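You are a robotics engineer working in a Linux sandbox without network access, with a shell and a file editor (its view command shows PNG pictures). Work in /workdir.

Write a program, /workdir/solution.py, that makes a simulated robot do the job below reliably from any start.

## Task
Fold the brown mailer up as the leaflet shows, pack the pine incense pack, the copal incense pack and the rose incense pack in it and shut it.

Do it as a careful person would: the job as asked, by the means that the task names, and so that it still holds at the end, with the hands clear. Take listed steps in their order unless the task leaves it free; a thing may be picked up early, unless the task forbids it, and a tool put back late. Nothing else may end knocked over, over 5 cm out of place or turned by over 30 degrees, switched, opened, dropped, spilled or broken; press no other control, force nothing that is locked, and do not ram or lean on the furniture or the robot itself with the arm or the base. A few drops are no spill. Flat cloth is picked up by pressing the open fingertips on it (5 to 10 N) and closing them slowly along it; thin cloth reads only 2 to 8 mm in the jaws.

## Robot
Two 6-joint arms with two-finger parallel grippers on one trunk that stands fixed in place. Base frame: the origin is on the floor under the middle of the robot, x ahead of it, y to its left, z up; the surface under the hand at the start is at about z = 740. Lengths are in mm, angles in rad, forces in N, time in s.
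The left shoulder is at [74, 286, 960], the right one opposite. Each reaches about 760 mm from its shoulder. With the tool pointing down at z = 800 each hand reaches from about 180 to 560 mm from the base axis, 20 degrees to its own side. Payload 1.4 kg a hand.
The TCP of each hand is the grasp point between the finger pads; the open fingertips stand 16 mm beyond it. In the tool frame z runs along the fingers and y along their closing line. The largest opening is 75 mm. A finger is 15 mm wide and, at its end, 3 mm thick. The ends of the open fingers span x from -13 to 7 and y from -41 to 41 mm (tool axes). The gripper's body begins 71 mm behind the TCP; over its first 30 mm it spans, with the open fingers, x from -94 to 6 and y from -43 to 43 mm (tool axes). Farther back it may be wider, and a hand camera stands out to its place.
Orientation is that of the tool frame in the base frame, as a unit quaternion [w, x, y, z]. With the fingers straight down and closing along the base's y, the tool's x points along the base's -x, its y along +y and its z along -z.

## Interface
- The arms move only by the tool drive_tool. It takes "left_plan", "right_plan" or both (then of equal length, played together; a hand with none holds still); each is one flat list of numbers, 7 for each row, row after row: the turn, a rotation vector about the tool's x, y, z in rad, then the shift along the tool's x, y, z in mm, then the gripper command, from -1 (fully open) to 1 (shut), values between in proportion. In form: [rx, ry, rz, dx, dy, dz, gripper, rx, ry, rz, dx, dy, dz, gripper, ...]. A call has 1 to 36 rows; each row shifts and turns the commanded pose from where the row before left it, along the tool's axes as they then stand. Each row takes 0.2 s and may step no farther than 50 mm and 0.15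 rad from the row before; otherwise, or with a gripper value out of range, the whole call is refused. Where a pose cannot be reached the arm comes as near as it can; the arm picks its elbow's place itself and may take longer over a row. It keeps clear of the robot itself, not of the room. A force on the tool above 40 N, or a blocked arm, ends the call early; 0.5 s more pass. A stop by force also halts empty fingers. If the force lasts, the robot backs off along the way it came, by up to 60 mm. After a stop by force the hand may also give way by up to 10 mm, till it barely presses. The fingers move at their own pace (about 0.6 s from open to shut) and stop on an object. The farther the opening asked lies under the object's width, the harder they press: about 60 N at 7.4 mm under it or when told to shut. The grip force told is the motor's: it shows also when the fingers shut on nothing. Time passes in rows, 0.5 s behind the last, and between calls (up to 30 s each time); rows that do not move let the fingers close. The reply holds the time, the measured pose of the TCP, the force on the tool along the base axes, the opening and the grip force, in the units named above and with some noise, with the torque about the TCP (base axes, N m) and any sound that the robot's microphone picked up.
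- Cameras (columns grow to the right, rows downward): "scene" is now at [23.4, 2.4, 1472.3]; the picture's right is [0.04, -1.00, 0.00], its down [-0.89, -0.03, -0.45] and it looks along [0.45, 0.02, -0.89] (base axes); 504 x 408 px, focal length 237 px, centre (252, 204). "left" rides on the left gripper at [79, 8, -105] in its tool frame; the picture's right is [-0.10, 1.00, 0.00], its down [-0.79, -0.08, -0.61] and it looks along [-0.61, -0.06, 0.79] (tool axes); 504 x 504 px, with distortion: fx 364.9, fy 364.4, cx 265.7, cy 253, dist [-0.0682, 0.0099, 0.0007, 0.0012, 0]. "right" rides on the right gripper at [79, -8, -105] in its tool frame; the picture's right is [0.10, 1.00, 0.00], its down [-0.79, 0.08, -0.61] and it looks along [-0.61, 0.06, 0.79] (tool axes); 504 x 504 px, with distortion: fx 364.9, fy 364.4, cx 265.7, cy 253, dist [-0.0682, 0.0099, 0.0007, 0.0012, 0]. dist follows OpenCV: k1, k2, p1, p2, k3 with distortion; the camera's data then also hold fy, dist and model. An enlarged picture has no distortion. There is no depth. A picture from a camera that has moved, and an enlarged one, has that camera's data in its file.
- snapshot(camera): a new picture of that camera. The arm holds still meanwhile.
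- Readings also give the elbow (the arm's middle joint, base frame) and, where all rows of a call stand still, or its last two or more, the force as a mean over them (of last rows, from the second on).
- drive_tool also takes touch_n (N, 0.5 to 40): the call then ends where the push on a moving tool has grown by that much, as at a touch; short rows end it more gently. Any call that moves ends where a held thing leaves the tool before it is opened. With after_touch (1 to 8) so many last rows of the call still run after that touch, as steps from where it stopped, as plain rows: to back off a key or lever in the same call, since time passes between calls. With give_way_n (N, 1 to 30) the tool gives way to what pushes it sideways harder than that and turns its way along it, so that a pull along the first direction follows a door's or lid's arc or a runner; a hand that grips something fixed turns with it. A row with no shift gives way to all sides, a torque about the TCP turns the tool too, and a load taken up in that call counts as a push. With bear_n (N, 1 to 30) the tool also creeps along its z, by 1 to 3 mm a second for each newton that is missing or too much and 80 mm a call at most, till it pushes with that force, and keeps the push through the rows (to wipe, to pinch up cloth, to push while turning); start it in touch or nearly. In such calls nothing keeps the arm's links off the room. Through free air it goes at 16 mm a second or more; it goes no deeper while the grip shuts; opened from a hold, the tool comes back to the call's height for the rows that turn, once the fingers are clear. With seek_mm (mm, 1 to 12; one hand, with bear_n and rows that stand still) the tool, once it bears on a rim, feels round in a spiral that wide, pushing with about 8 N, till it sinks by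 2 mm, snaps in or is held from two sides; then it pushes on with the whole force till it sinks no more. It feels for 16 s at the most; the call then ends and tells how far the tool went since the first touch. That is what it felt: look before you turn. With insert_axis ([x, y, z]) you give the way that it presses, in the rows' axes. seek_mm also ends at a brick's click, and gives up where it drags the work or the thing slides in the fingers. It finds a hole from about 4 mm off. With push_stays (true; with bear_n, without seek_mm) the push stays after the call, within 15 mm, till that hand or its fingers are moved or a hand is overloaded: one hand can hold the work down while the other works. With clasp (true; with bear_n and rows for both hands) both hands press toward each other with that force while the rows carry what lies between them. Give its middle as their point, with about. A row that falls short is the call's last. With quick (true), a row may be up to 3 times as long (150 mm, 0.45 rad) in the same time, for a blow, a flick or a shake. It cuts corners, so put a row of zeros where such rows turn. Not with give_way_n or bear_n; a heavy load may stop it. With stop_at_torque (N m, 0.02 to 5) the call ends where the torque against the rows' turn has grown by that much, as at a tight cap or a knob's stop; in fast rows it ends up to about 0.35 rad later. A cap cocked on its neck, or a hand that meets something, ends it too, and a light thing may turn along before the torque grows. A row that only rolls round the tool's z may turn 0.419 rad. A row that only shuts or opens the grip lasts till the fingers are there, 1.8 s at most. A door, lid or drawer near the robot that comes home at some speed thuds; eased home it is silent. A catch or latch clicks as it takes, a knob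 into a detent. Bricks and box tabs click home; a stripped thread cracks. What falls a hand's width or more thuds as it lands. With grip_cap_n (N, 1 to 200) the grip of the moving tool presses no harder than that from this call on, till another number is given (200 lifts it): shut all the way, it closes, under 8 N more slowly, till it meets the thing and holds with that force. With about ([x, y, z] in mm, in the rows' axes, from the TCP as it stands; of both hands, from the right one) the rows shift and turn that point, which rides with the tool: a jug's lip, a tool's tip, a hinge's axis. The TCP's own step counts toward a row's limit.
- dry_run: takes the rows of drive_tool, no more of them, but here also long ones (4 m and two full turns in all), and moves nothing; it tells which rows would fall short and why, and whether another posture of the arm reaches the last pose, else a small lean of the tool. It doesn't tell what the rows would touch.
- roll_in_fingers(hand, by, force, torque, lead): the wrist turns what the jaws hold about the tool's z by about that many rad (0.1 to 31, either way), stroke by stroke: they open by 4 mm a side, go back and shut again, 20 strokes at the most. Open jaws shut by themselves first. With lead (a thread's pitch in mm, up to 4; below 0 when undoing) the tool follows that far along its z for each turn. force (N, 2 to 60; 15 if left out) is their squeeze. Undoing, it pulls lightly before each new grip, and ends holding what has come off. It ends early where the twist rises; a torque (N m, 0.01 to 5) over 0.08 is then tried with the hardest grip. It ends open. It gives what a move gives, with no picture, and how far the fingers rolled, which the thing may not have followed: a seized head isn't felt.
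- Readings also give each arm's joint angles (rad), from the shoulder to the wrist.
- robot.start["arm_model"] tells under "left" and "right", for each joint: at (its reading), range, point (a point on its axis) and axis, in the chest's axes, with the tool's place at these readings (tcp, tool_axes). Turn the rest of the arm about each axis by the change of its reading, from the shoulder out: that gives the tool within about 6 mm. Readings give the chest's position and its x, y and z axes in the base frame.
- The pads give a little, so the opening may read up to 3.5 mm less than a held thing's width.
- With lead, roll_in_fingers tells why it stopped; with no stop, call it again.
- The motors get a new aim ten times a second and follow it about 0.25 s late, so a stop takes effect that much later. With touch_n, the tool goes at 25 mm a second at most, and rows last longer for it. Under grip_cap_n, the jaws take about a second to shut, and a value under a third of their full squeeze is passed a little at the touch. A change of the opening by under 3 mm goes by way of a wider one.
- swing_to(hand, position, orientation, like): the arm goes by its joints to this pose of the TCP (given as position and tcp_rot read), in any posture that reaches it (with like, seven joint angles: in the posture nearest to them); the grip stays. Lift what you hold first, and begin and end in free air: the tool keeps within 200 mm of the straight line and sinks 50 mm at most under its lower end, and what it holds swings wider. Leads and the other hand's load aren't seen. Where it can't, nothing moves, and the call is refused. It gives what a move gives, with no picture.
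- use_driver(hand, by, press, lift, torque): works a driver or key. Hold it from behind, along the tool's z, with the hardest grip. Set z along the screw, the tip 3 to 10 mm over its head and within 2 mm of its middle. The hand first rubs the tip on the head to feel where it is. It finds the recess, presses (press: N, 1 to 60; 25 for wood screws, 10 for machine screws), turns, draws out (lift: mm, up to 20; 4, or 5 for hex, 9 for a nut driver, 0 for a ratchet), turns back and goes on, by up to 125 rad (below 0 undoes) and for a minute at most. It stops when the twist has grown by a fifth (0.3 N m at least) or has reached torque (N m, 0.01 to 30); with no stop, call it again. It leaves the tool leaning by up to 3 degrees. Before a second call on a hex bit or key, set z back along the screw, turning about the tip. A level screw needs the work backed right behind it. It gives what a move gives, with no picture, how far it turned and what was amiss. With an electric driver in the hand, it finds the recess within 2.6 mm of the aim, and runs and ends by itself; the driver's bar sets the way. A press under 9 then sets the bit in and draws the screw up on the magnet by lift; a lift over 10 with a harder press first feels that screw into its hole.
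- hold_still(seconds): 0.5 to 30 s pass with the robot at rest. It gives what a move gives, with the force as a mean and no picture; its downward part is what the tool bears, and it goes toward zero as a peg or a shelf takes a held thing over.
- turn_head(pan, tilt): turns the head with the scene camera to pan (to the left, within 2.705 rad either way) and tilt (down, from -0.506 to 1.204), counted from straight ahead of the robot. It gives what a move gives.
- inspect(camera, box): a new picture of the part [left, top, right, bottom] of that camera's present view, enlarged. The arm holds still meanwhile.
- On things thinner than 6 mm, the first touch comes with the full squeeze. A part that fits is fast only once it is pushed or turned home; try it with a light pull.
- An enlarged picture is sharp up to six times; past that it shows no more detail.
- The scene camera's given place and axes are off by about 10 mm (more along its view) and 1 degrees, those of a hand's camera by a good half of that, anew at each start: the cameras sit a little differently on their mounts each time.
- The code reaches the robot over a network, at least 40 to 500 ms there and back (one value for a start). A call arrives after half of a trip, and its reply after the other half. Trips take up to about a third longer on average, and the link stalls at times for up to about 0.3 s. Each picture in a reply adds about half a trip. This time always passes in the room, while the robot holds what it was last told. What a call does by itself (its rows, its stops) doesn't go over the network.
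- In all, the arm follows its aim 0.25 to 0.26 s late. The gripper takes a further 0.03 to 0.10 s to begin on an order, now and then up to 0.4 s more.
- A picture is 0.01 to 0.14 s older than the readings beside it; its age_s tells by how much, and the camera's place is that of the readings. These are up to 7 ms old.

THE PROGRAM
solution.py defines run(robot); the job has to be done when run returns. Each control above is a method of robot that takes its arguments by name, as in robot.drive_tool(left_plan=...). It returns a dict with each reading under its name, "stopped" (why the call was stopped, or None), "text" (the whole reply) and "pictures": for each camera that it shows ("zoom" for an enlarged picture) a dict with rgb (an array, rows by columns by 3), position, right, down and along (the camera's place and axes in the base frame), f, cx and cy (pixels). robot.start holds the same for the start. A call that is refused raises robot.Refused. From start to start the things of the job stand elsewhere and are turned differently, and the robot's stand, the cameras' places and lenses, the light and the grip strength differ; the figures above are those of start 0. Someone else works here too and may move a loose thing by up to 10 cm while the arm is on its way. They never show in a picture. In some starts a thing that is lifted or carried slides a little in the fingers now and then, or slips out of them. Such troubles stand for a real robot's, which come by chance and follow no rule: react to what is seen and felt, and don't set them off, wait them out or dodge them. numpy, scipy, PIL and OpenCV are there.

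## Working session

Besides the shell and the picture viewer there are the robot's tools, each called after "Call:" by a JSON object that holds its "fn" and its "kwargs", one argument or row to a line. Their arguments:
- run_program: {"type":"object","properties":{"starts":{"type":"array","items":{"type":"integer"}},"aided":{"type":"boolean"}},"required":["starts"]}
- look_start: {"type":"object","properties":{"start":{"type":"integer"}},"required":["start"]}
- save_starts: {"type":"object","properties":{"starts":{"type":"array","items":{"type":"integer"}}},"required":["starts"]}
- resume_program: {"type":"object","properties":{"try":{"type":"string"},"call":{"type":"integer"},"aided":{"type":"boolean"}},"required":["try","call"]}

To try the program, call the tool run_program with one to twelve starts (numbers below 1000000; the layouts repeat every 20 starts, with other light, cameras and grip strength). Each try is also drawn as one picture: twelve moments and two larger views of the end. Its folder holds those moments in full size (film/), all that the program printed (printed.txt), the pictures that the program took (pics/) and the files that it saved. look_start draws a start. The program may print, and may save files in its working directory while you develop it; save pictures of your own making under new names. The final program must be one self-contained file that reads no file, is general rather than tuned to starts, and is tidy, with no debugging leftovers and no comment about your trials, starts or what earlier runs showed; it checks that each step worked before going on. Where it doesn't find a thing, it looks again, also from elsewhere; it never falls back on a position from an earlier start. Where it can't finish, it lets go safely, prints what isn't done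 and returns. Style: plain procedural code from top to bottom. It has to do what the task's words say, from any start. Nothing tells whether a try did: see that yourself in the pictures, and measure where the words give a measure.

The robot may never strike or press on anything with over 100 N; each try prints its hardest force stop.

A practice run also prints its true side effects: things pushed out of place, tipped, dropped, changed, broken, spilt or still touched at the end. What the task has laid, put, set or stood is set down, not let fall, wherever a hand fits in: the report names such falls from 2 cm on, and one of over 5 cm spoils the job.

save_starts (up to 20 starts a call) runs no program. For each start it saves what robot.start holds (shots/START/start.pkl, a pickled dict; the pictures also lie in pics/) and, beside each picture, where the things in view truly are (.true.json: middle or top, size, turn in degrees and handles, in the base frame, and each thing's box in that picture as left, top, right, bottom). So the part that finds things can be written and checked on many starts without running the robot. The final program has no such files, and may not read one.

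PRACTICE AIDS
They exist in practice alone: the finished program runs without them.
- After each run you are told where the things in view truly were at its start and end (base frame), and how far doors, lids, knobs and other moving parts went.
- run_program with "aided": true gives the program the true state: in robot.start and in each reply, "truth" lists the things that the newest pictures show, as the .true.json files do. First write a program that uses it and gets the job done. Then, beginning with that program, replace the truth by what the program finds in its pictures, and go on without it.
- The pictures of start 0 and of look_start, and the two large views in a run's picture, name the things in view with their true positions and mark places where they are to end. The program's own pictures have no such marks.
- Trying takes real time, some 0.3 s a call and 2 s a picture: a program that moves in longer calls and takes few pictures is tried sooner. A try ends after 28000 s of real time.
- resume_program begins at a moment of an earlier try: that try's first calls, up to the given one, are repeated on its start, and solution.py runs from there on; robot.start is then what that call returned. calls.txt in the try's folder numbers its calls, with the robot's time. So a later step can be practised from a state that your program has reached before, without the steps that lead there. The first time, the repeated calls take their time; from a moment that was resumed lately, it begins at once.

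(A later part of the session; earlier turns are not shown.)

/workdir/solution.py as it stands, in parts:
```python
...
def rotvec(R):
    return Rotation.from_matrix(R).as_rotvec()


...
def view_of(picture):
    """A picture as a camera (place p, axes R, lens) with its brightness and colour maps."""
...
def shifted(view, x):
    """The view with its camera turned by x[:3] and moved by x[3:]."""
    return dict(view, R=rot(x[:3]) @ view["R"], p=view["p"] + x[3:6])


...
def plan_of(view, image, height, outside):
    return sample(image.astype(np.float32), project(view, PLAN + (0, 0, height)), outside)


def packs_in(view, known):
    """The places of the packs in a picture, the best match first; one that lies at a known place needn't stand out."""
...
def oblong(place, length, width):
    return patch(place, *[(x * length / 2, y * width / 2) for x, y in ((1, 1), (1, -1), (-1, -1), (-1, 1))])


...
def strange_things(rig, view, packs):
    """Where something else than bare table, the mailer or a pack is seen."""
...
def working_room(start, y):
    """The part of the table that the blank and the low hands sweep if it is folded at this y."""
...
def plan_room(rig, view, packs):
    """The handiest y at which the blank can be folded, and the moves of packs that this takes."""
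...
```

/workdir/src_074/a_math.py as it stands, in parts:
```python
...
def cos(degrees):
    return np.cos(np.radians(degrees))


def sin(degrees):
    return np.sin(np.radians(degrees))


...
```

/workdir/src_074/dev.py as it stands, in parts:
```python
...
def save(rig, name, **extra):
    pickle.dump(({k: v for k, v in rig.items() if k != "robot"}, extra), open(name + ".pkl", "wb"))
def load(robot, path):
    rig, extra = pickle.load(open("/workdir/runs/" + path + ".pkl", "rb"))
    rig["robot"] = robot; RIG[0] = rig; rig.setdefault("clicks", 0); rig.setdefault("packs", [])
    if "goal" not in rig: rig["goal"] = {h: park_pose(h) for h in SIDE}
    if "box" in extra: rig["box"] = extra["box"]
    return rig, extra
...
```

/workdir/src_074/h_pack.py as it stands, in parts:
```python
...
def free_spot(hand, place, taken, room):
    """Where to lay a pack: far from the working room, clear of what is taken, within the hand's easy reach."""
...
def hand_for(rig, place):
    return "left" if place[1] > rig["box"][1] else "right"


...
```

```bash
cd /workdir && for s in 100 103 106 109 105 110; do echo == $s; sed -n '/== pack 0/,/== tops/p' runs/074_start$s/debug.txt | grep -v "locate\|== " | sed -E 's/ (Lbe|Lfe|Rbe|Rfe|Lo|Ro|Li|Ri|Lt|Rt)=[-0-9.]+//g' | cut -c1-170 ; done; cat > pk.py <<'EOF'
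import sys,pickle,numpy as np
np.set_printoptions(precision=1,suppress=True)
for run in sys.argv[1:]:
    print(run); last=None
    for t,view,box,folds,unsure,T in pickle.load(open(f'runs/{run}/kept.pkl','rb')):
        T={x['name']:x for x in T}; m=T.get('brown mailer')
        if not m: continue
        a=np.radians(m['yaw']+90); out=[]
        for n in ('pine','copal','rose'):
            p=T.get(n+' incense pack')
            if p:
                d=np.array(p['centre'])-m['centre']; u,v=d[0]*np.cos(a)+d[1]*np.sin(a),-d[0]*np.sin(a)+d[1]*np.cos(a)
                if abs(u)<60 and abs(v)<100: out.append('%s %.0f %.0f z%.0f r%.0f t%.0f'%(n,u,v,d[2],(p['yaw']-m['yaw']-90+90)%180-90,p['tilt']))
        if out and out!=last: print('  %.0f'%t,' | '.join(out))
        last=out
EOF
python3 pk.py 074_start100 074_start103 074_start106 074_start109 074_start105 074_start110
```

```text
== 100
   packs [ 405.1 -349.8  -15.8] 0.67 [287.5 356.2  14.7] 0.64 [ 550.2 -319.7   -0.3] 0.59 [ 617.2 -107.3   85. ] 0.37
   true  | 389 -1 741 yaw -94 tilt 0 | mine [384.3  -0.3  -3.4]
   pack [287.5 356.2  14.7] 0 [ 1.7 -0.4 -0.6] 0.75
   packs [ 405.1 -349.8  -15.8] 0.67 [296.3 352.8   6.5] 0.63 [ 550.2 -320.    -0.3] 0.60 [ 617.2 -107.3   85. ] 0.38
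   true  | 389 -1 741 yaw -94 tilt 0 | mine [384.3  -0.2  -3.4]
   pack [296.3 352.8   6.5] 0 [ 1.3 -1.  -0.3] 0.75
   in hand [14.   0.  -0.8] 0.66
   put [ 5.1  3.  20.7] 35.7 B=90.2 F=79.9 | 388 -1 741 yaw -94 tilt 0
   packs [ 404.8 -349.8  -15.8] 0.67 [392.1   8.8  84.2] 0.72 [ 550.2 -319.7   -0.3] 0.59 [ 615.4 -106.8   85.1] 0.41
   true  | 385 -1 741 yaw -95 tilt 0 | mine [380.2  -0.6  -4.4]
   pack [ 550.2 -319.7   -0.3] 8 [ 3.4 -0.   0. ] 0.66
   in hand [13.7 -0.3  0. ] 0.58
   put [ 6.4 -2.9 36.1] 35.7 B=90.1 F=79.8 | 385 -1 741 yaw -95 tilt 0
   packs [ 405.2 -349.5  -15.6] 0.66 [ 615.4 -106.8   85.1] 0.38
   true  | 385 -1 741 yaw -95 tilt 0 | mine [380.3  -0.9  -4.2]
   pack [ 405.2 -349.5  -15.6] 0 [ 4.1 -1.2  0.5] 0.74
   in hand [10.6  0.3 -0.2] 0.75
   put [ 4.6  1.  45.6] 35.7 B=90.0 F=79.8 | 385 -1 741 yaw -95 tilt 0
   true | 385 -1 741 yaw -95 tilt 0 | mine [380.5  -0.9  -4.1]
== 103
   packs [309.5 412.7  -0.6] 0.65 [ 397.1 -320.     0.3] 0.63 [ 569.4 -259.5   31.1] 0.56
   true | 377 8 741 yaw -92 tilt 0 | mine [385.5   1.9  -3.2]
   pack [309.5 412.7  -0.6] 0 [ 1.5 -1.2  0.3] 0.76
   in hand [11.  -1.1  0.3] 0.67
   put [ 8.9  0.8 19.9] 35.7 B=90.4 F=80.0 | 376 8 741 yaw -93 tilt 0
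   packs [ 397.2 -320.     0.5] 0.63 [395.9  13.8  86.8] 0.80 [ 569.2 -259.7   31.1] 0.56
   true | 373 8 741 yaw -93 tilt 0 | mine [381.6   1.3  -4.3]
   pack [ 569.2 -259.7   31.1] 12 [ 1.4  4.7 -0.8] 0.65
   in hand [12.2  0.  -0.5] 0.60
   put [ 4.3  1.  34.3] 35.7 B=90.3 F=79.8 | 373 8 741 yaw -93 tilt 0
   packs [ 398.8 -319.7    1. ] 0.65 [397.4  19.   82.1] 0.32
   true | 373 8 741 yaw -93 tilt 0 | mine [381.6   1.2  -4.2]
   pack [ 398.8 -319.7    1. ] 0 [ 0.3  3.  -0.2] 0.78
   in hand [14.3  0.  -0.2] 0.77
   put [ 4.  -4.5 47.2] 35.7 B=90.3 F=79.8 | 373 8 741 yaw -93 tilt 0
   true | 373 8 741 yaw -93 tilt 0 | mine [381.5   1.1  -4.3]
== 106
   packs [ 583.1 -227.5   15.2] 0.70 [393.2 392.3  28.7] 0.65 [ 628.9 -147.1   28.7] 0.60
   true | 390 1 741 yaw -92 tilt 0 | mine [382.7  -2.2  -3.5]
   pack [393.2 392.3  28.7] 0 [ 3.6 -1.4  0. ] 0.79
   in hand [ 9.9 -0.3  0. ] 0.70
   put [ 6.5  1.2 20.7] 35.7 B=90.4 F=80.0 | 388 1 741 yaw -92 tilt 0
   packs [ 583.1 -227.5   15.2] 0.70 [389.8   7.1  85.2] 0.86 [ 629.2 -147.    28.7] 0.60
   true | 386 0 741 yaw -93 tilt 0 | mine [378.   -2.6  -4.3]
   pack [ 629.2 -147.    28.7] 32 [7.2 9.8 0.2] 0.67
   in hand [-0.1  0.8  0.5] 0.53
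   put [ 6.9 13.8 36.8] 35.7 B=90.2 F=79.7 | 386 0 741 yaw -93 tilt 0
   packs [ 583.1 -227.4   15.2] 0.70 [392.2 -12.7  80.3] 0.33
   true | 386 0 741 yaw -93 tilt 0 | mine [378.1  -2.5  -4.3]
   pack [ 583.1 -227.4   15.2] 16 [2.7 5.8 0. ] 0.81
   in hand [15.1  1.5  1. ] 0.75
   put [ 5.4 -1.7 47.6] 35.7 B=90.2 F=79.7 | 386 0 741 yaw -93 tilt 0
   true | 386 0 741 yaw -93 tilt 0 | mine [378.1  -2.5  -4.2]
== 109
   packs [ 546.5 -392.3   -0.3] 0.66 [255.4 291.2  30.5] 0.63 [ 577.8 -323.8   -5.6] 0.59 [ 608.4 -197.1  -85.8] 0.46 [ 562.7 -353.8  -35.3] 0.30
   true | 387 7 741 yaw -92 tilt 0 | mine [385.5  -2.6  -3.4]
   pack [255.4 291.2  30.5] -8 [-6.4 -3.4 -0.8] 0.82
   in hand [ 1.4 -0.4  0.2] 0.66
   put [  5.8 -14.1  34.3] 35.5 B=82.9 F=84.6 | 387 6 742 yaw -92 tilt 0
   packs [ 546.5 -392.3   -0.3] 0.66 [395.7  -3.7  86. ] 0.72 [ 577.8 -323.5   -5.6] 0.58 [ 608.4 -197.1  -85.8] 0.46
   true | 384 6 741 yaw -93 tilt 0 | mine [382.7  -3.4  -4.2]
   pack [ 577.8 -323.5   -5.6] 16 [6.3 2.1 0. ] 0.67
   in hand [10.8 -0.3 -0.5] 0.64
   put [ 6.   0.3 34. ] 35.7 B=82.7 F=84.4 | 384 6 741 yaw -93 tilt 0
   packs [ 546.2 -392.3   -0.2] 0.66 [ 610.2 -212.4  -87.5] 0.45
   true | 384 6 741 yaw -93 tilt 0 | mine [382.8  -3.5  -4.2]
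   pack [ 546.2 -392.3   -0.2] 12 [7.2 4.5 0. ] 0.83
   in hand [-1.2  0.4  0. ] 0.78
   put [ 3.5  8.3 44.2] 35.5 B=82.6 F=82.0 | 384 6 741 yaw -93 tilt 0
   true | 384 6 741 yaw -93 tilt 0 | mine [382.9  -3.6  -4.1]
== 105
   packs [ 517.2 -272.4    0. ] 0.68 [283.9 395.6  30. ] 0.64 [ 313.8 -270.5    0.3] 0.59
   true | 390 -2 741 yaw -94 tilt 0 | mine [380.7  -1.7  -3.2]
   pack [283.9 395.6  30. ] 0 [ 3.2  0.9 -0.2] 0.78
   in hand [12.7  0.  -0.8] 0.67
   put [ 2.5  4.3 20.3] 35.5 B=89.2 F=79.7 | 387 -2 741 yaw -94 tilt 0
   packs [ 517.2 -272.4    0. ] 0.68 [385.2   7.9  85.2] 0.74 [ 313.8 -270.5    0.3] 0.59
   true | 385 -2 741 yaw -95 tilt 0 | mine [375.6  -1.8  -4.3]
   pack [ 313.8 -270.5    0.3] 0 [ 3.3  1.5 -0.5] 0.68
   packs [ 517.5 -272.4    0. ] 0.68 [385.1   7.9  85.2] 0.74 [ 321.5 -268.3    1.6] 0.59
   true | 385 -2 741 yaw -95 tilt 0 | mine [375.5  -2.   -4.2]
   pack [ 321.5 -268.3    1.6] 0 [ 0.8  1.5 -0.5] 0.68
   in hand [14.  0.  0.] 0.56
   put [ 3.1 -1.6 34.8] 35.5 B=89.1 F=79.5 | 385 -2 741 yaw -95 tilt 0
   packs [ 517.2 -272.4    0. ] 0.68
   true  | 385 -2 741 yaw -95 tilt 0 | mine [375.5  -1.9  -4.3]
   pack [ 517.2 -272.4    0. ] 0 [2.7 3.  0. ] 0.85
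   packs [ 515.9 -272.4   -0.2] 0.67
   true | 385 -2 741 yaw -95 tilt 0 | mine [375.5  -2.   -4.3]
   pack [ 515.9 -272.4   -0.2] 0 [2.2 3.  0. ] 0.85
   in hand [10.7  0.8 -0.8] 0.71
   put [ 7.   0.9 49.6] 35.5 B=89.1 F=79.5 | 385 -2 741 yaw -95 tilt 0
   true | 385 -2 741 yaw -95 tilt 0 | mine [375.5  -1.9  -4.2]
== 110
   packs [ 554.5 -374.9   -0.5] 0.63 [287.9 305.7  15. ] 0.65 [ 549.3 -301.1   15. ] 0.55 [ 613.2 -144.1   83.1] 0.46
   true Lw=0.8 | 391 4 741 yaw -93 tilt 0 | mine [385.2   3.7  -3.5]
   pack [287.9 305.7  15. ] 0 [ 4.6  2.5 -0.2] 0.78
   in hand [11.   0.   0.6] 0.60
   put [ 7.1  1.  17.1] 35.6 B=90.4 F=79.7 | 389 5 741 yaw -94 tilt 0
   packs [ 554.6 -374.9   -0.5] 0.63 [392.   20.  -92.1] 0.69 [ 549.6 -301.    14.8] 0.55 [ 612.6 -144.1   83.8] 0.46
   true Lw=0.8 | 385 4 741 yaw -94 tilt 0 | mine [379.5   4.   -4.1]
   pack [ 549.6 -301.    14.8] 8 [ 5.  -0.2 -0.3] 0.68
   in hand [ 5.1  0.4 -0.2] 0.64
   put [ 3.5  4.7 29.1] 35.6 B=89.7 F=79.6 | 385 4 741 yaw -94 tilt 0
   packs [ 554.6 -375.2   -0.5] 0.63 [ 613.  -144.4   83.9] 0.46 [385.9 -10.8 -90.8] 0.28
   true Lw=0.8 | 385 4 741 yaw -94 tilt 0 | mine [379.8   4.2  -4.1]
   pack [ 554.6 -375.2   -0.5] 12 [4.1 2.6 0.2] 0.84
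   in hand [14.3  0.8 -0.3] 0.78
   put [ 5.  -2.1 49.2] 35.6 B=89.6 F=79.6 | 385 4 741 yaw -94 tilt 0
   true Lw=0.8 | 385 4 741 yaw -94 tilt 0 | mine [379.9   4.1  -4.1]
074_start100
  685 pine 7 12 z10 r-1 t0
  715 pine 12 15 z10 r-3 t0 | copal 11 -17 z26 r-3 t0
  745 pine 12 15 z10 r-3 t0 | copal 11 -17 z26 r-3 t0 | rose 1 -11 z42 r1 t0
  799 pine 11 17 z10 r-2 t0 | copal 9 -16 z26 r-3 t0 | rose -0 -10 z42 r0 t0
  830 pine 10 17 z10 r-3 t0 | copal 8 -16 z26 r-3 t0 | rose -0 -9 z42 r0 t0
  857 pine 8 17 z10 r-3 t0 | copal 7 -16 z26 r-3 t0 | rose -1 -9 z42 r0 t0
  896 pine 17 14 z10 r-7 t0 | copal 15 -13 z26 r-6 t0 | rose 6 -7 z42 r-3 t0
  924 pine 17 13 z10 r-7 t0 | copal 15 -13 z26 r-5 t0 | rose 6 -7 z42 r-3 t0
074_start103
  691 pine 9 15 z10 r1 t0
  723 pine 14 18 z10 r-1 t0 | copal 2 -18 z26 r-4 t0
  754 pine 14 18 z10 r-1 t0 | copal 1 -18 z26 r-4 t0 | rose 5 -16 z42 r2 t0
  778 pine 14 18 z10 r-1 t0 | copal 2 -18 z26 r-4 t0 | rose 5 -16 z42 r2 t0
  796 pine 14 18 z10 r0 t0 | copal 1 -18 z26 r-3 t0 | rose 4 -16 z42 r3 t0
  829 pine 12 18 z10 r-1 t0 | copal -0 -17 z26 r-4 t0 | rose 2 -15 z42 r2 t0
  862 pine 10 18 z10 r0 t0 | copal -3 -18 z26 r-4 t0 | rose 0 -15 z42 r2 t0
  889 pine 8 18 z10 r-1 t0 | copal -5 -17 z26 r-5 t0 | rose -1 -14 z42 r1 t0
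  927 pine 6 18 z10 r-1 t0 | copal -6 -14 z26 r-4 t0 | rose -3 -12 z42 r2 t0
  956 pine 6 17 z10 r-1 t0 | copal -6 -14 z26 r-4 t0 | rose -3 -12 z42 r2 t0
074_start106
  607 pine 6 12 z10 r-1 t0
  639 pine 14 18 z10 r-3 t0 | copal 2 -5 z26 r-6 t0
  670 pine 13 18 z10 r-3 t0 | copal 3 -5 z26 r-7 t0 | rose 5 -15 z42 r-1 t0
  724 pine 16 18 z10 r-3 t0 | copal 5 -5 z26 r-7 t0 | rose 7 -15 z42 r-2 t0
  754 pine 15 18 z10 r-3 t0 | copal 5 -5 z26 r-8 t0 | rose 6 -15 z42 r-2 t0
  780 pine 14 17 z10 r-3 t0 | copal 4 -4 z26 r-7 t0 | rose 5 -14 z42 r-1 t0
  819 pine 19 17 z10 r-6 t0 | copal 7 -5 z26 r-10 t0 | rose 9 -14 z42 r-4 t0
  846 pine 18 14 z10 r-6 t0 | copal 7 -7 z26 r-10 t0 | rose 9 -13 z42 r-3 t0
074_start109
  683 pine 9 0 z10 r0 t0
  714 pine 15 6 z10 r-2 t0 | copal 14 -17 z26 r-4 t0
  746 pine 15 6 z10 r-2 t0 | copal 14 -17 z26 r-4 t0 | rose 2 -11 z42 r0 t0
  770 pine 15 7 z10 r-2 t0 | copal 14 -16 z26 r-4 t0 | rose 2 -10 z42 r0 t0
  802 pine 14 6 z10 r-3 t0 | copal 13 -17 z26 r-5 t0 | rose 1 -10 z42 r-1 t0
  861 pine 12 6 z10 r-3 t0 | copal 11 -18 z26 r-6 t0 | rose 1 -10 z42 r-1 t0
  895 pine 11 6 z10 r-2 t0 | copal 10 -13 z26 r-4 t0 | rose 0 -7 z42 r1 t0
  922 pine 10 5 z10 r-3 t0 | copal 11 -15 z26 r-4 t0 | rose -0 -7 z42 r0 t0
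074_start105
  769 pine 5 11 z10 r-1 t0
  826 pine 6 11 z10 r-1 t0 | copal 4 -15 z26 r2 t0
  886 pine 6 11 z10 r-1 t0 | copal 3 -15 z26 r2 t0 | rose 4 -11 z42 r1 t0
  950 pine 8 12 z10 r-1 t0 | copal 5 -14 z26 r2 t0 | rose 6 -10 z42 r0 t0
  988 pine 8 11 z10 r-1 t0 | copal 5 -15 z26 r2 t0 | rose 7 -10 z42 r1 t0
  1019 pine 9 11 z10 r-2 t0 | copal 6 -14 z26 r1 t0 | rose 7 -10 z42 r0 t0
  1058 pine 5 11 z10 r-1 t0 | copal -5 -13 z26 r11 t0 | rose -5 -12 z42 r11 t0
  1090 pine -19 15 z-27 r0 t90 | copal -35 -14 z-27 r14 t90 | rose -52 -14 z-27 r15 t90
074_start110
  576 pine 10 19 z10 r0 t0
  605 pine 10 19 z10 r0 t0 | copal 1 -10 z26 r0 t0
  635 pine 10 19 z10 r0 t0 | copal 1 -10 z26 r0 t0 | rose 4 -16 z42 r-2 t0
  689 pine 13 16 z10 r-2 t0 | copal 9 -13 z26 r-8 t0 | rose 10 -17 z42 r-10 t0
  705 pine 8 17 z10 r2 t0 | copal -24 -12 z19 r2 t33 | rose -32 -14 z32 r0 t33
  736 pine -13 18 z10 r0 t0 | copal -41 -11 z20 r0 t47 | rose -54 -15 z29 r0 t47
  765 pine -21 17 z10 r1 t0 | copal -47 -12 z22 r0 t65
  791 pine -22 17 z10 r1 t0 | copal -48 -13 z22 r0 t65
  815 pine -21 15 z10 r0 t0 | copal -46 -13 z21 r0 t65
  846 pine -20 16 z10 r0 t0 | copal -45 -13 z21 r0 t64
  873 pine -21 17 z10 r0 t0 | copal -47 -12 z21 r0 t64
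```

```bash
cd /workdir && for s in 100 103 105 106 108 109 110; do echo == $s; grep -E "roll miss|   press |heard|folding the (left|right) side" runs/074_start$s/debug.txt | sed -E 's/ (Lbe|Lfe|Rbe|Rfe|Lw|Rw|LID|TUCK)=[-0-9.]+//g' | cut -c1-170 ; done
```

```text
== 100
== folding the left side 400s call 226
   roll miss [ 0.5  0.3 -5.7] B=44.4 F=47.3 Li=139.7 Lo=90.1 Lt=32.7 | 385 0 741 yaw -91 tilt 0
   press 20 [-27.3 111.    9.5] [1.8, -1.2, 16.4] B=44.3 F=47.3 Li=111.2 Lo=89.9 Lt=68.9 | 385 0 741 yaw -91 tilt 0
   !! 457s heard: click
   press 26 [-24.7 112.    4.5] [-3.2, 1.2, 21.6] B=44.3 F=47.3 Li=88.8 Lo=89.5 Lt=91.6 | 385 0 741 yaw -91 tilt 0
== folding the right side 465s call 260
   roll miss [ 2.7 -0.1 -1.5] B=44.3 F=46.9 Li=90.1 Lo=87.7 Lt=89.4 Ri=144.8 Ro=90.2 Rt=26.3 | 385 -1 741 yaw -91 tilt 0
   press 20 [ -34.6 -110.6   12.8] [-0.4, -0.2, 23.0] B=44.3 F=46.9 Li=90.1 Lo=87.7 Lt=89.4 Ri=119.8 Ro=90.0 Rt=59.8 | 385 -1 741 yaw -91 tilt 0
   press 26 [ -29.2 -111.6    5.7] [-1.9, -0.5, 25.3] B=44.3 F=46.9 Li=90.1 Lo=87.7 Lt=89.3 Ri=90.0 Ro=89.5 Rt=90.4 | 382 -1 741 yaw -91 tilt 0
== 103
== folding the left side 417s call 224
   roll miss [-0.9  2.3 -6.9] B=46.4 F=48.9 Li=142.1 Lo=90.2 Lt=28.7 | 371 6 741 yaw -90 tilt 0
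   !! 473s heard: click
   !! 473s heard: click
   press 20 [-23.6 111.9   6.1] [-2.3, 0.1, 23.2] B=46.3 F=48.9 Li=87.8 Lo=88.2 Lt=92.1 | 371 9 741 yaw -90 tilt 0
   press 26 [-23.1 112.6   5.5] [-6.4, 2.4, 27.5] B=46.3 F=48.9 Li=88.0 Lo=88.7 Lt=92.5 | 371 9 741 yaw -90 tilt 0
== folding the right side 482s call 257
   roll miss [ 0.2 -1.1 -2.1] B=46.3 F=48.0 Li=89.4 Lo=87.9 Lt=90.0 Ri=142.4 Ro=90.2 Rt=29.0 | 371 9 741 yaw -90 tilt 0
   press 20 [ -29.8 -111.7   10.2] [-5.2, -0.4, 21.3] B=46.3 F=48.0 Li=89.5 Lo=87.9 Lt=90.0 Ri=109.7 Ro=89.8 Rt=70.4 | 371 9 741 yaw -90 tilt 0
   !! 537s heard: click
   press 26 [ -28.6 -111.8    6.7] [-4.0, -0.4, 25.0] B=46.3 F=48.0 Li=89.5 Lo=87.9 Lt=90.0 Ri=90.6 Ro=89.9 Rt=89.9 | 371 8 741 yaw -90 tilt 0
== 105
== folding the left side 459s call 220
   roll miss [ 3.4  0.4 -6.7] B=47.5 F=49.8 Li=138.7 Lo=90.1 Lt=32.9 | 384 32 741 yaw -89 tilt 0
   press 20 [-33.5 110.6  12.3] [-0.1, -0.3, 21.0] B=47.5 F=49.6 Li=118.9 Lo=89.9 Lt=60.8 | 384 32 741 yaw -89 tilt 0
   !! 520s heard: click
   press 26 [-32.7 111.6   9.2] [-2.0, 1.1, 24.8] B=47.5 F=49.6 Li=98.5 Lo=89.5 Lt=81.9 | 384 32 741 yaw -89 tilt 0
== folding the right side 529s call 252
   roll miss [ 0.5 -1.3 -8.2] B=47.5 F=49.0 Li=98.6 Lo=88.2 Lt=80.7 Ri=144.4 Ro=90.1 Rt=24.9 | 384 32 741 yaw -89 tilt 0
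   press 20 [ -30.7 -110.9   11.8] [-1.1, 0.9, 19.0] B=47.5 F=48.9 Li=98.6 Lo=88.2 Lt=80.7 Ri=122.0 Ro=90.0 Rt=57.2 | 384 32 741 yaw -89 tilt 0
   !! 595s heard: click
   !! 595s heard: click
   press 26 [ -23.6 -115.     3. ] [-8.4, -7.6, 24.4] B=47.5 F=48.9 Li=98.6 Lo=88.2 Lt=80.7 Ri=87.6 Ro=91.9 Rt=92.2 | 384 31 741 yaw -89 tilt 0
== 106
== folding the left side 334s call 197
   roll miss [ 0.3  2.1 -6.4] B=45.8 F=48.8 Li=142.0 Lo=90.2 Lt=29.0 | 386 5 741 yaw -89 tilt 0
   press 20 [-34.7 115.6   9.9] [-6.0, 2.5, 23.6] B=45.5 F=48.5 Li=114.4 Lo=89.8 Lt=65.5 | 382 11 741 yaw -88 tilt 0
   !! 396s heard: click
   press 26 [-33.7 116.5   6.7] [-4.6, 1.8, 27.1] B=45.5 F=48.5 Li=92.3 Lo=89.4 Lt=88.1 | 382 11 741 yaw -88 tilt 0
== folding the right side 404s call 235
   roll miss [ 3.9  0.5 -3.9] B=45.4 F=48.1 Li=92.7 Lo=87.9 Lt=86.8 Ri=139.6 Ro=90.1 Rt=32.3 | 383 9 741 yaw -88 tilt 0
   !! 459s heard: click
   press 20 [ -29.4 -114.     7.1] [-4.1, -1.6, 21.1] B=45.4 F=48.1 Li=92.7 Lo=87.9 Lt=86.8 Ri=97.6 Ro=88.8 Rt=82.8 | 383 9 741 yaw -88 tilt 0
   press 26 [ -29.  -113.8    6.3] [-0.2, 0.5, 24.4] B=45.4 F=48.1 Li=92.7 Lo=87.9 Lt=86.8 Ri=97.6 Ro=88.8 Rt=82.8 | 383 9 741 yaw -88 tilt 0
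== 108
== folding the left side 319s call 198
   roll miss [ 1.   0.9 -4.9] B=45.7 F=46.9 Li=145.3 Lo=90.1 Lt=25.1 | 379 53 741 yaw -89 tilt 0
   press 20 [-27.2 111.6  11. ] [0.0, 0.7, 20.3] B=45.7 F=46.9 Li=120.5 Lo=90.0 Lt=59.1 | 380 53 741 yaw -89 tilt 0
   press 26 [-26.5 112.   10.2] [-3.1, 0.7, 26.4] B=45.7 F=46.9 Li=119.4 Lo=89.9 Lt=60.3 | 380 53 741 yaw -89 tilt 0
   press 31 [-26.2 112.    8.9] [-4.1, 0.6, 31.9] B=45.7 F=46.9 Li=111.5 Lo=89.7 Lt=68.6 | 380 53 741 yaw -89 tilt 0
FAILED the left side wall didn't lock ([('folding the left side', 319.0)], ['fold_walls:1921'])
== 109
== folding the left side 371s call 220
   roll miss [ 1.9  1.4 -7.3] B=45.3 F=48.6 Li=138.7 Lo=90.2 Lt=34.3 | 386 -59 741 yaw -89 tilt 0
   press 20 [-31.4 111.3  10.9] [-5.8, 3.5, 23.2] B=45.4 F=48.4 Li=117.6 Lo=90.0 Lt=62.2 | 386 -57 741 yaw -89 tilt 0
   press 26 [-31.3 111.4   9.9] [-3.2, 1.2, 27.2] B=45.4 F=48.4 Li=113.5 Lo=90.0 Lt=66.5 | 386 -57 741 yaw -89 tilt 0
   press 31 [-27.6 114.9   4.2] [-6.7, 3.3, 30.3] B=45.4 F=48.4 Li=88.5 Lo=90.7 Lt=91.9 | 385 -55 741 yaw -89 tilt 0
== folding the right side 443s call 257
   roll miss [ 3.9 -0.4 -2.6] B=45.4 F=47.9 Li=88.9 Lo=87.9 Lt=90.6 Ri=137.3 Ro=90.2 Rt=36.0 | 386 -56 741 yaw -89 tilt 0
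   press 20 [ -34.8 -112.2   12.4] [-1.3, 0.0, 21.2] B=45.5 F=47.9 Li=88.9 Lo=87.9 Lt=90.6 Ri=109.7 Ro=89.5 Rt=70.4 | 386 -56 741 yaw -90 tilt 0
   !! 500s heard: click
   press 26 [ -34.1 -112.3    8.8] [-1.7, 0.2, 28.0] B=45.5 F=47.9 Li=88.9 Lo=87.9 Lt=90.5 Ri=89.6 Ro=89.1 Rt=90.9 | 386 -56 741 yaw -90 tilt 0
== 110
== folding the left side 327s call 210
   roll miss [ 1.9  2.6 -4. ] B=44.7 F=46.1 Li=148.2 Lo=90.1 Lt=21.9 | 387 -58 741 yaw -90 tilt 0
   !! 376s heard: click
   press 20 [-29.9 110.2   7.2] [-2.4, -0.1, 19.6] B=44.7 F=46.0 Li=99.7 Lo=89.2 Lt=80.7 | 387 -58 741 yaw -90 tilt 0
   press 26 [-29.1 110.6   4.4] [-6.6, 0.2, 24.4] B=44.7 F=46.0 Li=90.8 Lo=89.9 Lt=89.7 | 387 -58 741 yaw -90 tilt 0
== folding the right side 385s call 242
   roll miss [ 0.8 -1.5 -7. ] B=44.7 F=46.0 Li=91.4 Lo=87.6 Lt=88.1 Ri=150.3 Ro=90.1 Rt=18.9 | 387 -58 741 yaw -90 tilt 0
   press 20 [ -31.9 -110.    11. ] [-1.0, 0.1, 19.3] B=44.7 F=45.9 Li=91.4 Lo=87.6 Lt=88.0 Ri=124.9 Ro=90.0 Rt=53.6 | 387 -58 741 yaw -90 tilt 0
   !! 435s heard: click
   press 26 [ -30.2 -111.6    6.1] [-3.1, -0.2, 23.4] B=44.7 F=45.9 Li=91.4 Lo=87.6 Lt=88.0 Ri=96.7 Ro=88.9 Rt=83.8 | 388 -58 741 yaw -90 tilt 0
```

```bash
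cd /workdir && cat > kp.py <<'EOF'
import sys,pickle,numpy as np
from PIL import Image
tiles=[]
for a in sys.argv[1:]:
    run,k=a.split(':'); K=pickle.load(open(f'runs/{run}/kept.pkl','rb')); t,view=K[int(k)][:2]; print(run,t,view['rgb'].shape)
    im=view['rgb']; h,w=im.shape[:2]; tiles.append(np.array(Image.fromarray(im[h//4:h*7//8,w//5:w*4//5]).resize((500,420),Image.LANCZOS)))
while len(tiles)%3: tiles.append(tiles[0]*0)
Image.fromarray(np.vstack([np.hstack(tiles[i:i+3]) for i in range(0,len(tiles),3)])).save('tmp_kp.png')
EOF
python3 kp.py 074_start105:-3 074_start103:-2 074_start103:-1 074_start106:-2 074_start100:-2 074_start106:-1
```

```text
074_start105 1058.5 (408, 504, 3)
074_start103 927.2 (408, 504, 3)
074_start103 955.7 (408, 504, 3)
074_start106 819.0 (408, 504, 3)
074_start100 896.2 (408, 504, 3)
074_start106 846.2 (408, 504, 3)
```

View /workdir/tmp_kp.png

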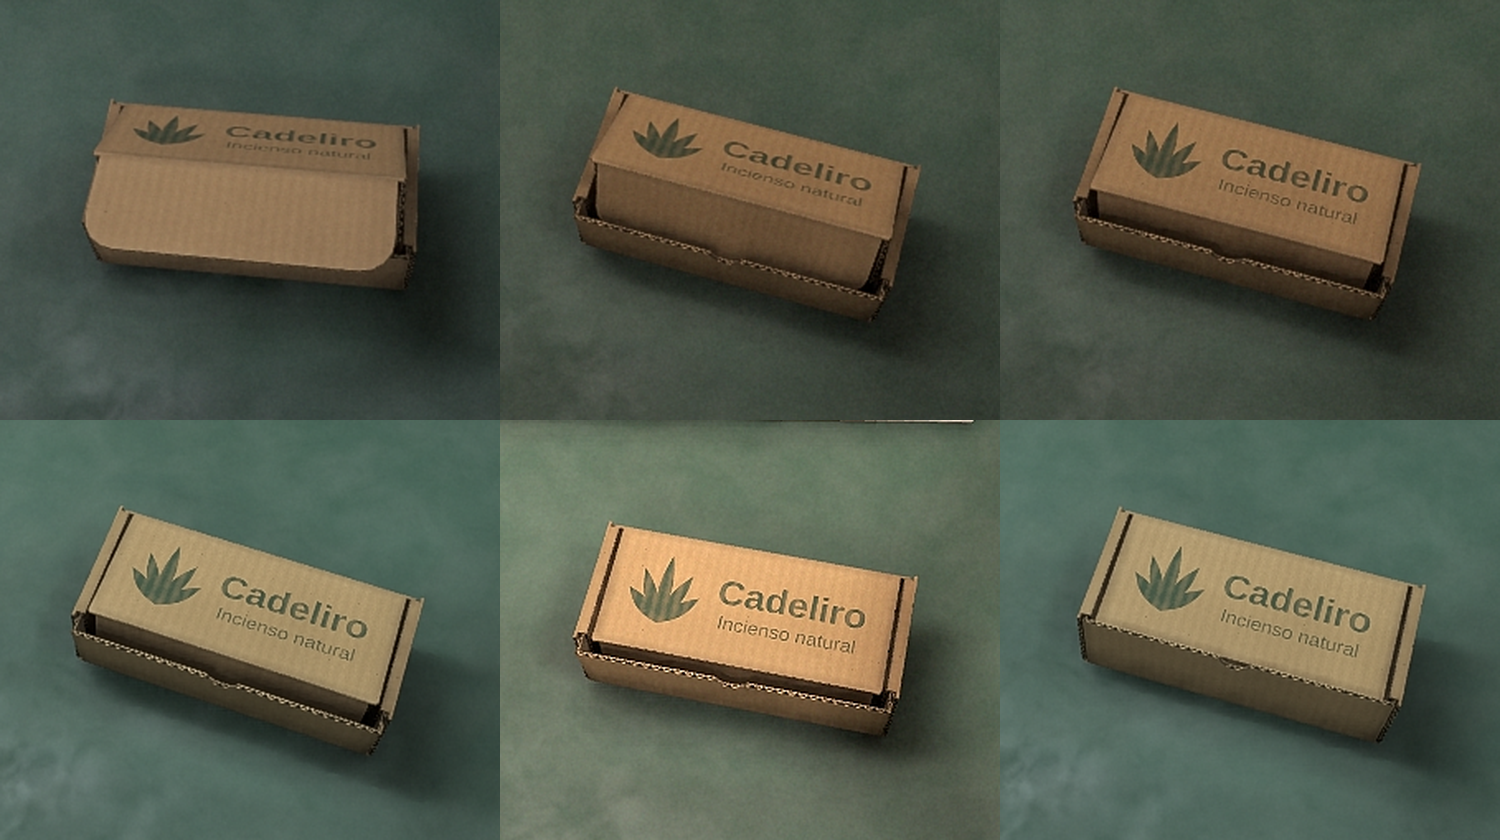

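```bash
cd /workdir
cat > room.py <<'EOF'
import sys,pickle,glob,json,numpy as np,cv2
from PIL import Image
import solution as S
from solution import *
S.DEBUG=print
run=sys.argv[1]
K=pickle.load(open(f'runs/{run}/kept.pkl','rb')); t,v0,box,folds,_,_=K[0]
fs=sorted(glob.glob(f'runs/{run}/pics/*_zoom.json'))
def pic(f):
    d=json.load(open(f)); d['rgb']=np.array(Image.open(f[:-5]+'.png').convert('RGB')); return view_of(d)
k=[i for i,f in enumerate(fs) if np.array_equal(pic(f)['rgb'],v0['rgb'])][0]
a=pic(fs[k]); x=np.r_[rotvec(v0['R']@a['R'].T),v0['p']-a['p']]
view=shifted(pic(fs[k-1]),x)
rig={'box':box,'folds':folds}
packs=packs_in(view,[])[:3]
strange=strange_things(rig,view,packs)
try: y,moves=plan_room(rig,view,packs); print(y,[(h,s) for h,_,s in moves])
except Failed as e: print(e); y,moves=float(sys.argv[2]),[]
im=np.dstack([plan_of(view,view['rgb'][...,c],0,0) for c in range(3)]).astype(np.uint8)
sw,room=working_room(box,y)
im[strange,0]=255; im[room,2]=200
for h,p,s in moves: im[oblong(s,172,36)]=(255,255,0)
Image.fromarray(im.transpose(1,0,2)[::-1,::-1]).resize((1320,660),Image.NEAREST).save('tmp_room.png')
EOF
python3 room.py 074_start101 40
```

```text
   packs [ 418.3 -255.3  -10.3] 0.89 [358.4 391.2  14.5] 0.72 [ 469.1 -159.9    5.8] 0.70
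there is no room to fold the mailer
```

View /workdir/tmp_room.png

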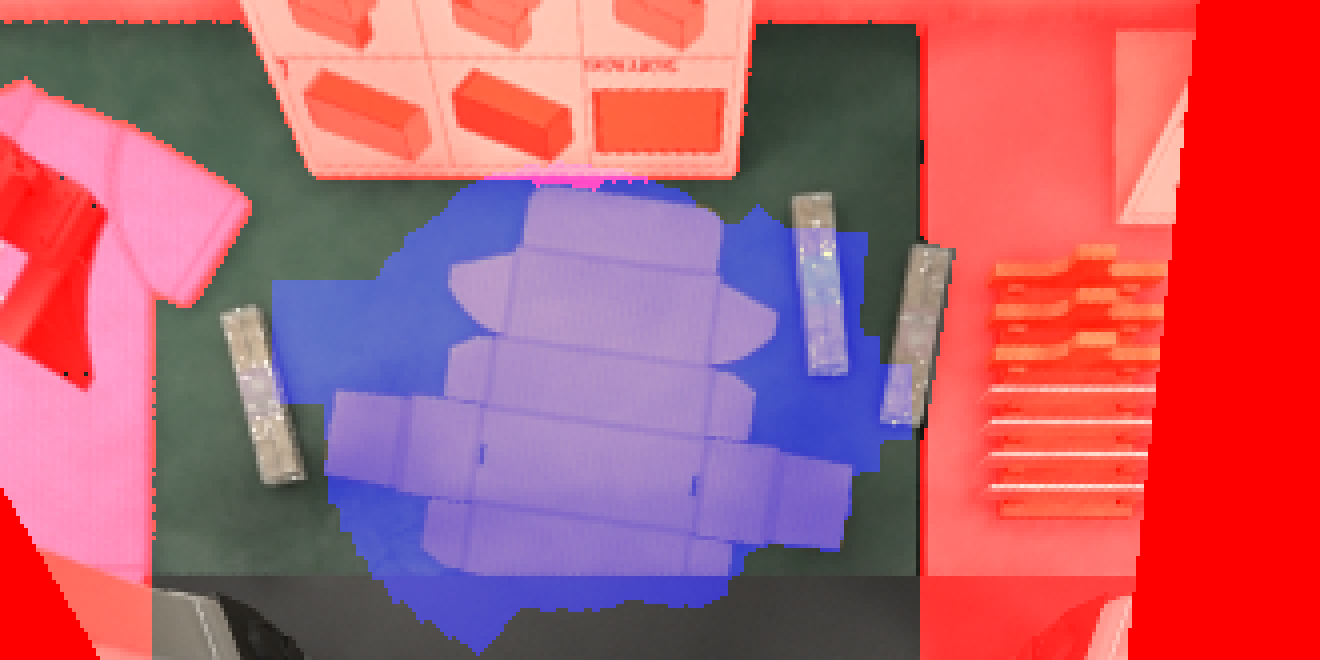

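```bash
cd /workdir && cat >> room.py <<'EOF'
if len(sys.argv)>3:
  for y in np.arange(-80,71,30.):
    sw,room=working_room(box,y)
    print(y,[(oblong(p,178,42)&room).sum() for p in packs],[free_spot(hand_for(rig,p),p,np.any([oblong(o,180,44) for o in packs if o is not p]+[strange],0),room) for p in packs])
EOF
python3 room.py 074_start101 40 1; python3 room.py 074_start106 40 1
```

```text
   packs [ 418.3 -255.3  -10.3] 0.89 [358.4 391.2  14.5] 0.72 [ 469.1 -159.9    5.8] 0.70
there is no room to fold the mailer
-80.0 [np.int64(492), np.int64(0), np.int64(416)] [array([ 640., -156.,   30.]), array([360., 428.,   0.]), array([ 644., -164.,    0.])]
-50.0 [np.int64(417), np.int64(0), np.int64(421)] [array([ 620., -200.,   30.]), array([360., 428.,   0.]), array([ 620., -200.,   30.])]
-20.0 [np.int64(313), np.int64(0), np.int64(451)] [array([ 588., -204.,   30.]), array([360., 428.,   0.]), array([ 596., -200.,   30.])]
10.0 [np.int64(222), np.int64(0), np.int64(434)] [array([ 588., -204.,   30.]), array([360., 452.,   0.]), array([ 596., -200.,   30.])]
40.0 [np.int64(123), np.int64(50), np.int64(416)] [array([ 588., -204.,   30.]), array([292., 456.,  15.]), array([ 596., -200.,   30.])]
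70.0 [np.int64(3), np.int64(235), np.int64(416)] [array([ 588., -204.,   30.]), array([284., 444.,  30.]), array([ 596., -200.,   30.])]
   packs [ 510.9 -221.2   -0.2] 0.91 [393.2 392.3  28.9] 0.81 [ 491.7 -157.9   -0.6] 0.72 [ 651.3 -527.8  -10.7] 0.44
0.0 [('right', array([ 584., -224.,   15.])), ('right', array([ 632., -144.,   30.]))]
-80.0 [np.int64(351), np.int64(0), np.int64(383)] [array([ 636., -208.,   30.]), array([392., 416.,   0.]), array([ 652., -204.,  -30.])]
-50.0 [np.int64(306), np.int64(0), np.int64(394)] [array([ 628., -208.,   30.]), array([392., 416.,   0.]), array([ 644., -180.,  -30.])]
-20.0 [np.int64(234), np.int64(0), np.int64(421)] [array([ 596., -224.,   15.]), array([392., 420.,   0.]), array([ 640., -160.,  -30.])]
10.0 [np.int64(133), np.int64(9), np.int64(397)] [array([ 584., -224.,   15.]), array([392., 452.,   0.]), array([ 652., -204.,  -30.])]
40.0 [np.int64(58), np.int64(94), np.int64(383)] [array([ 584., -224.,   15.]), array([292., 456.,  15.]), array([ 644., -176.,    0.])]
70.0 [np.int64(51), np.int64(329), np.int64(383)] [array([ 584., -224.,   15.]), array([292., 456.,  15.]), array([ 644., -176.,    0.])]
```

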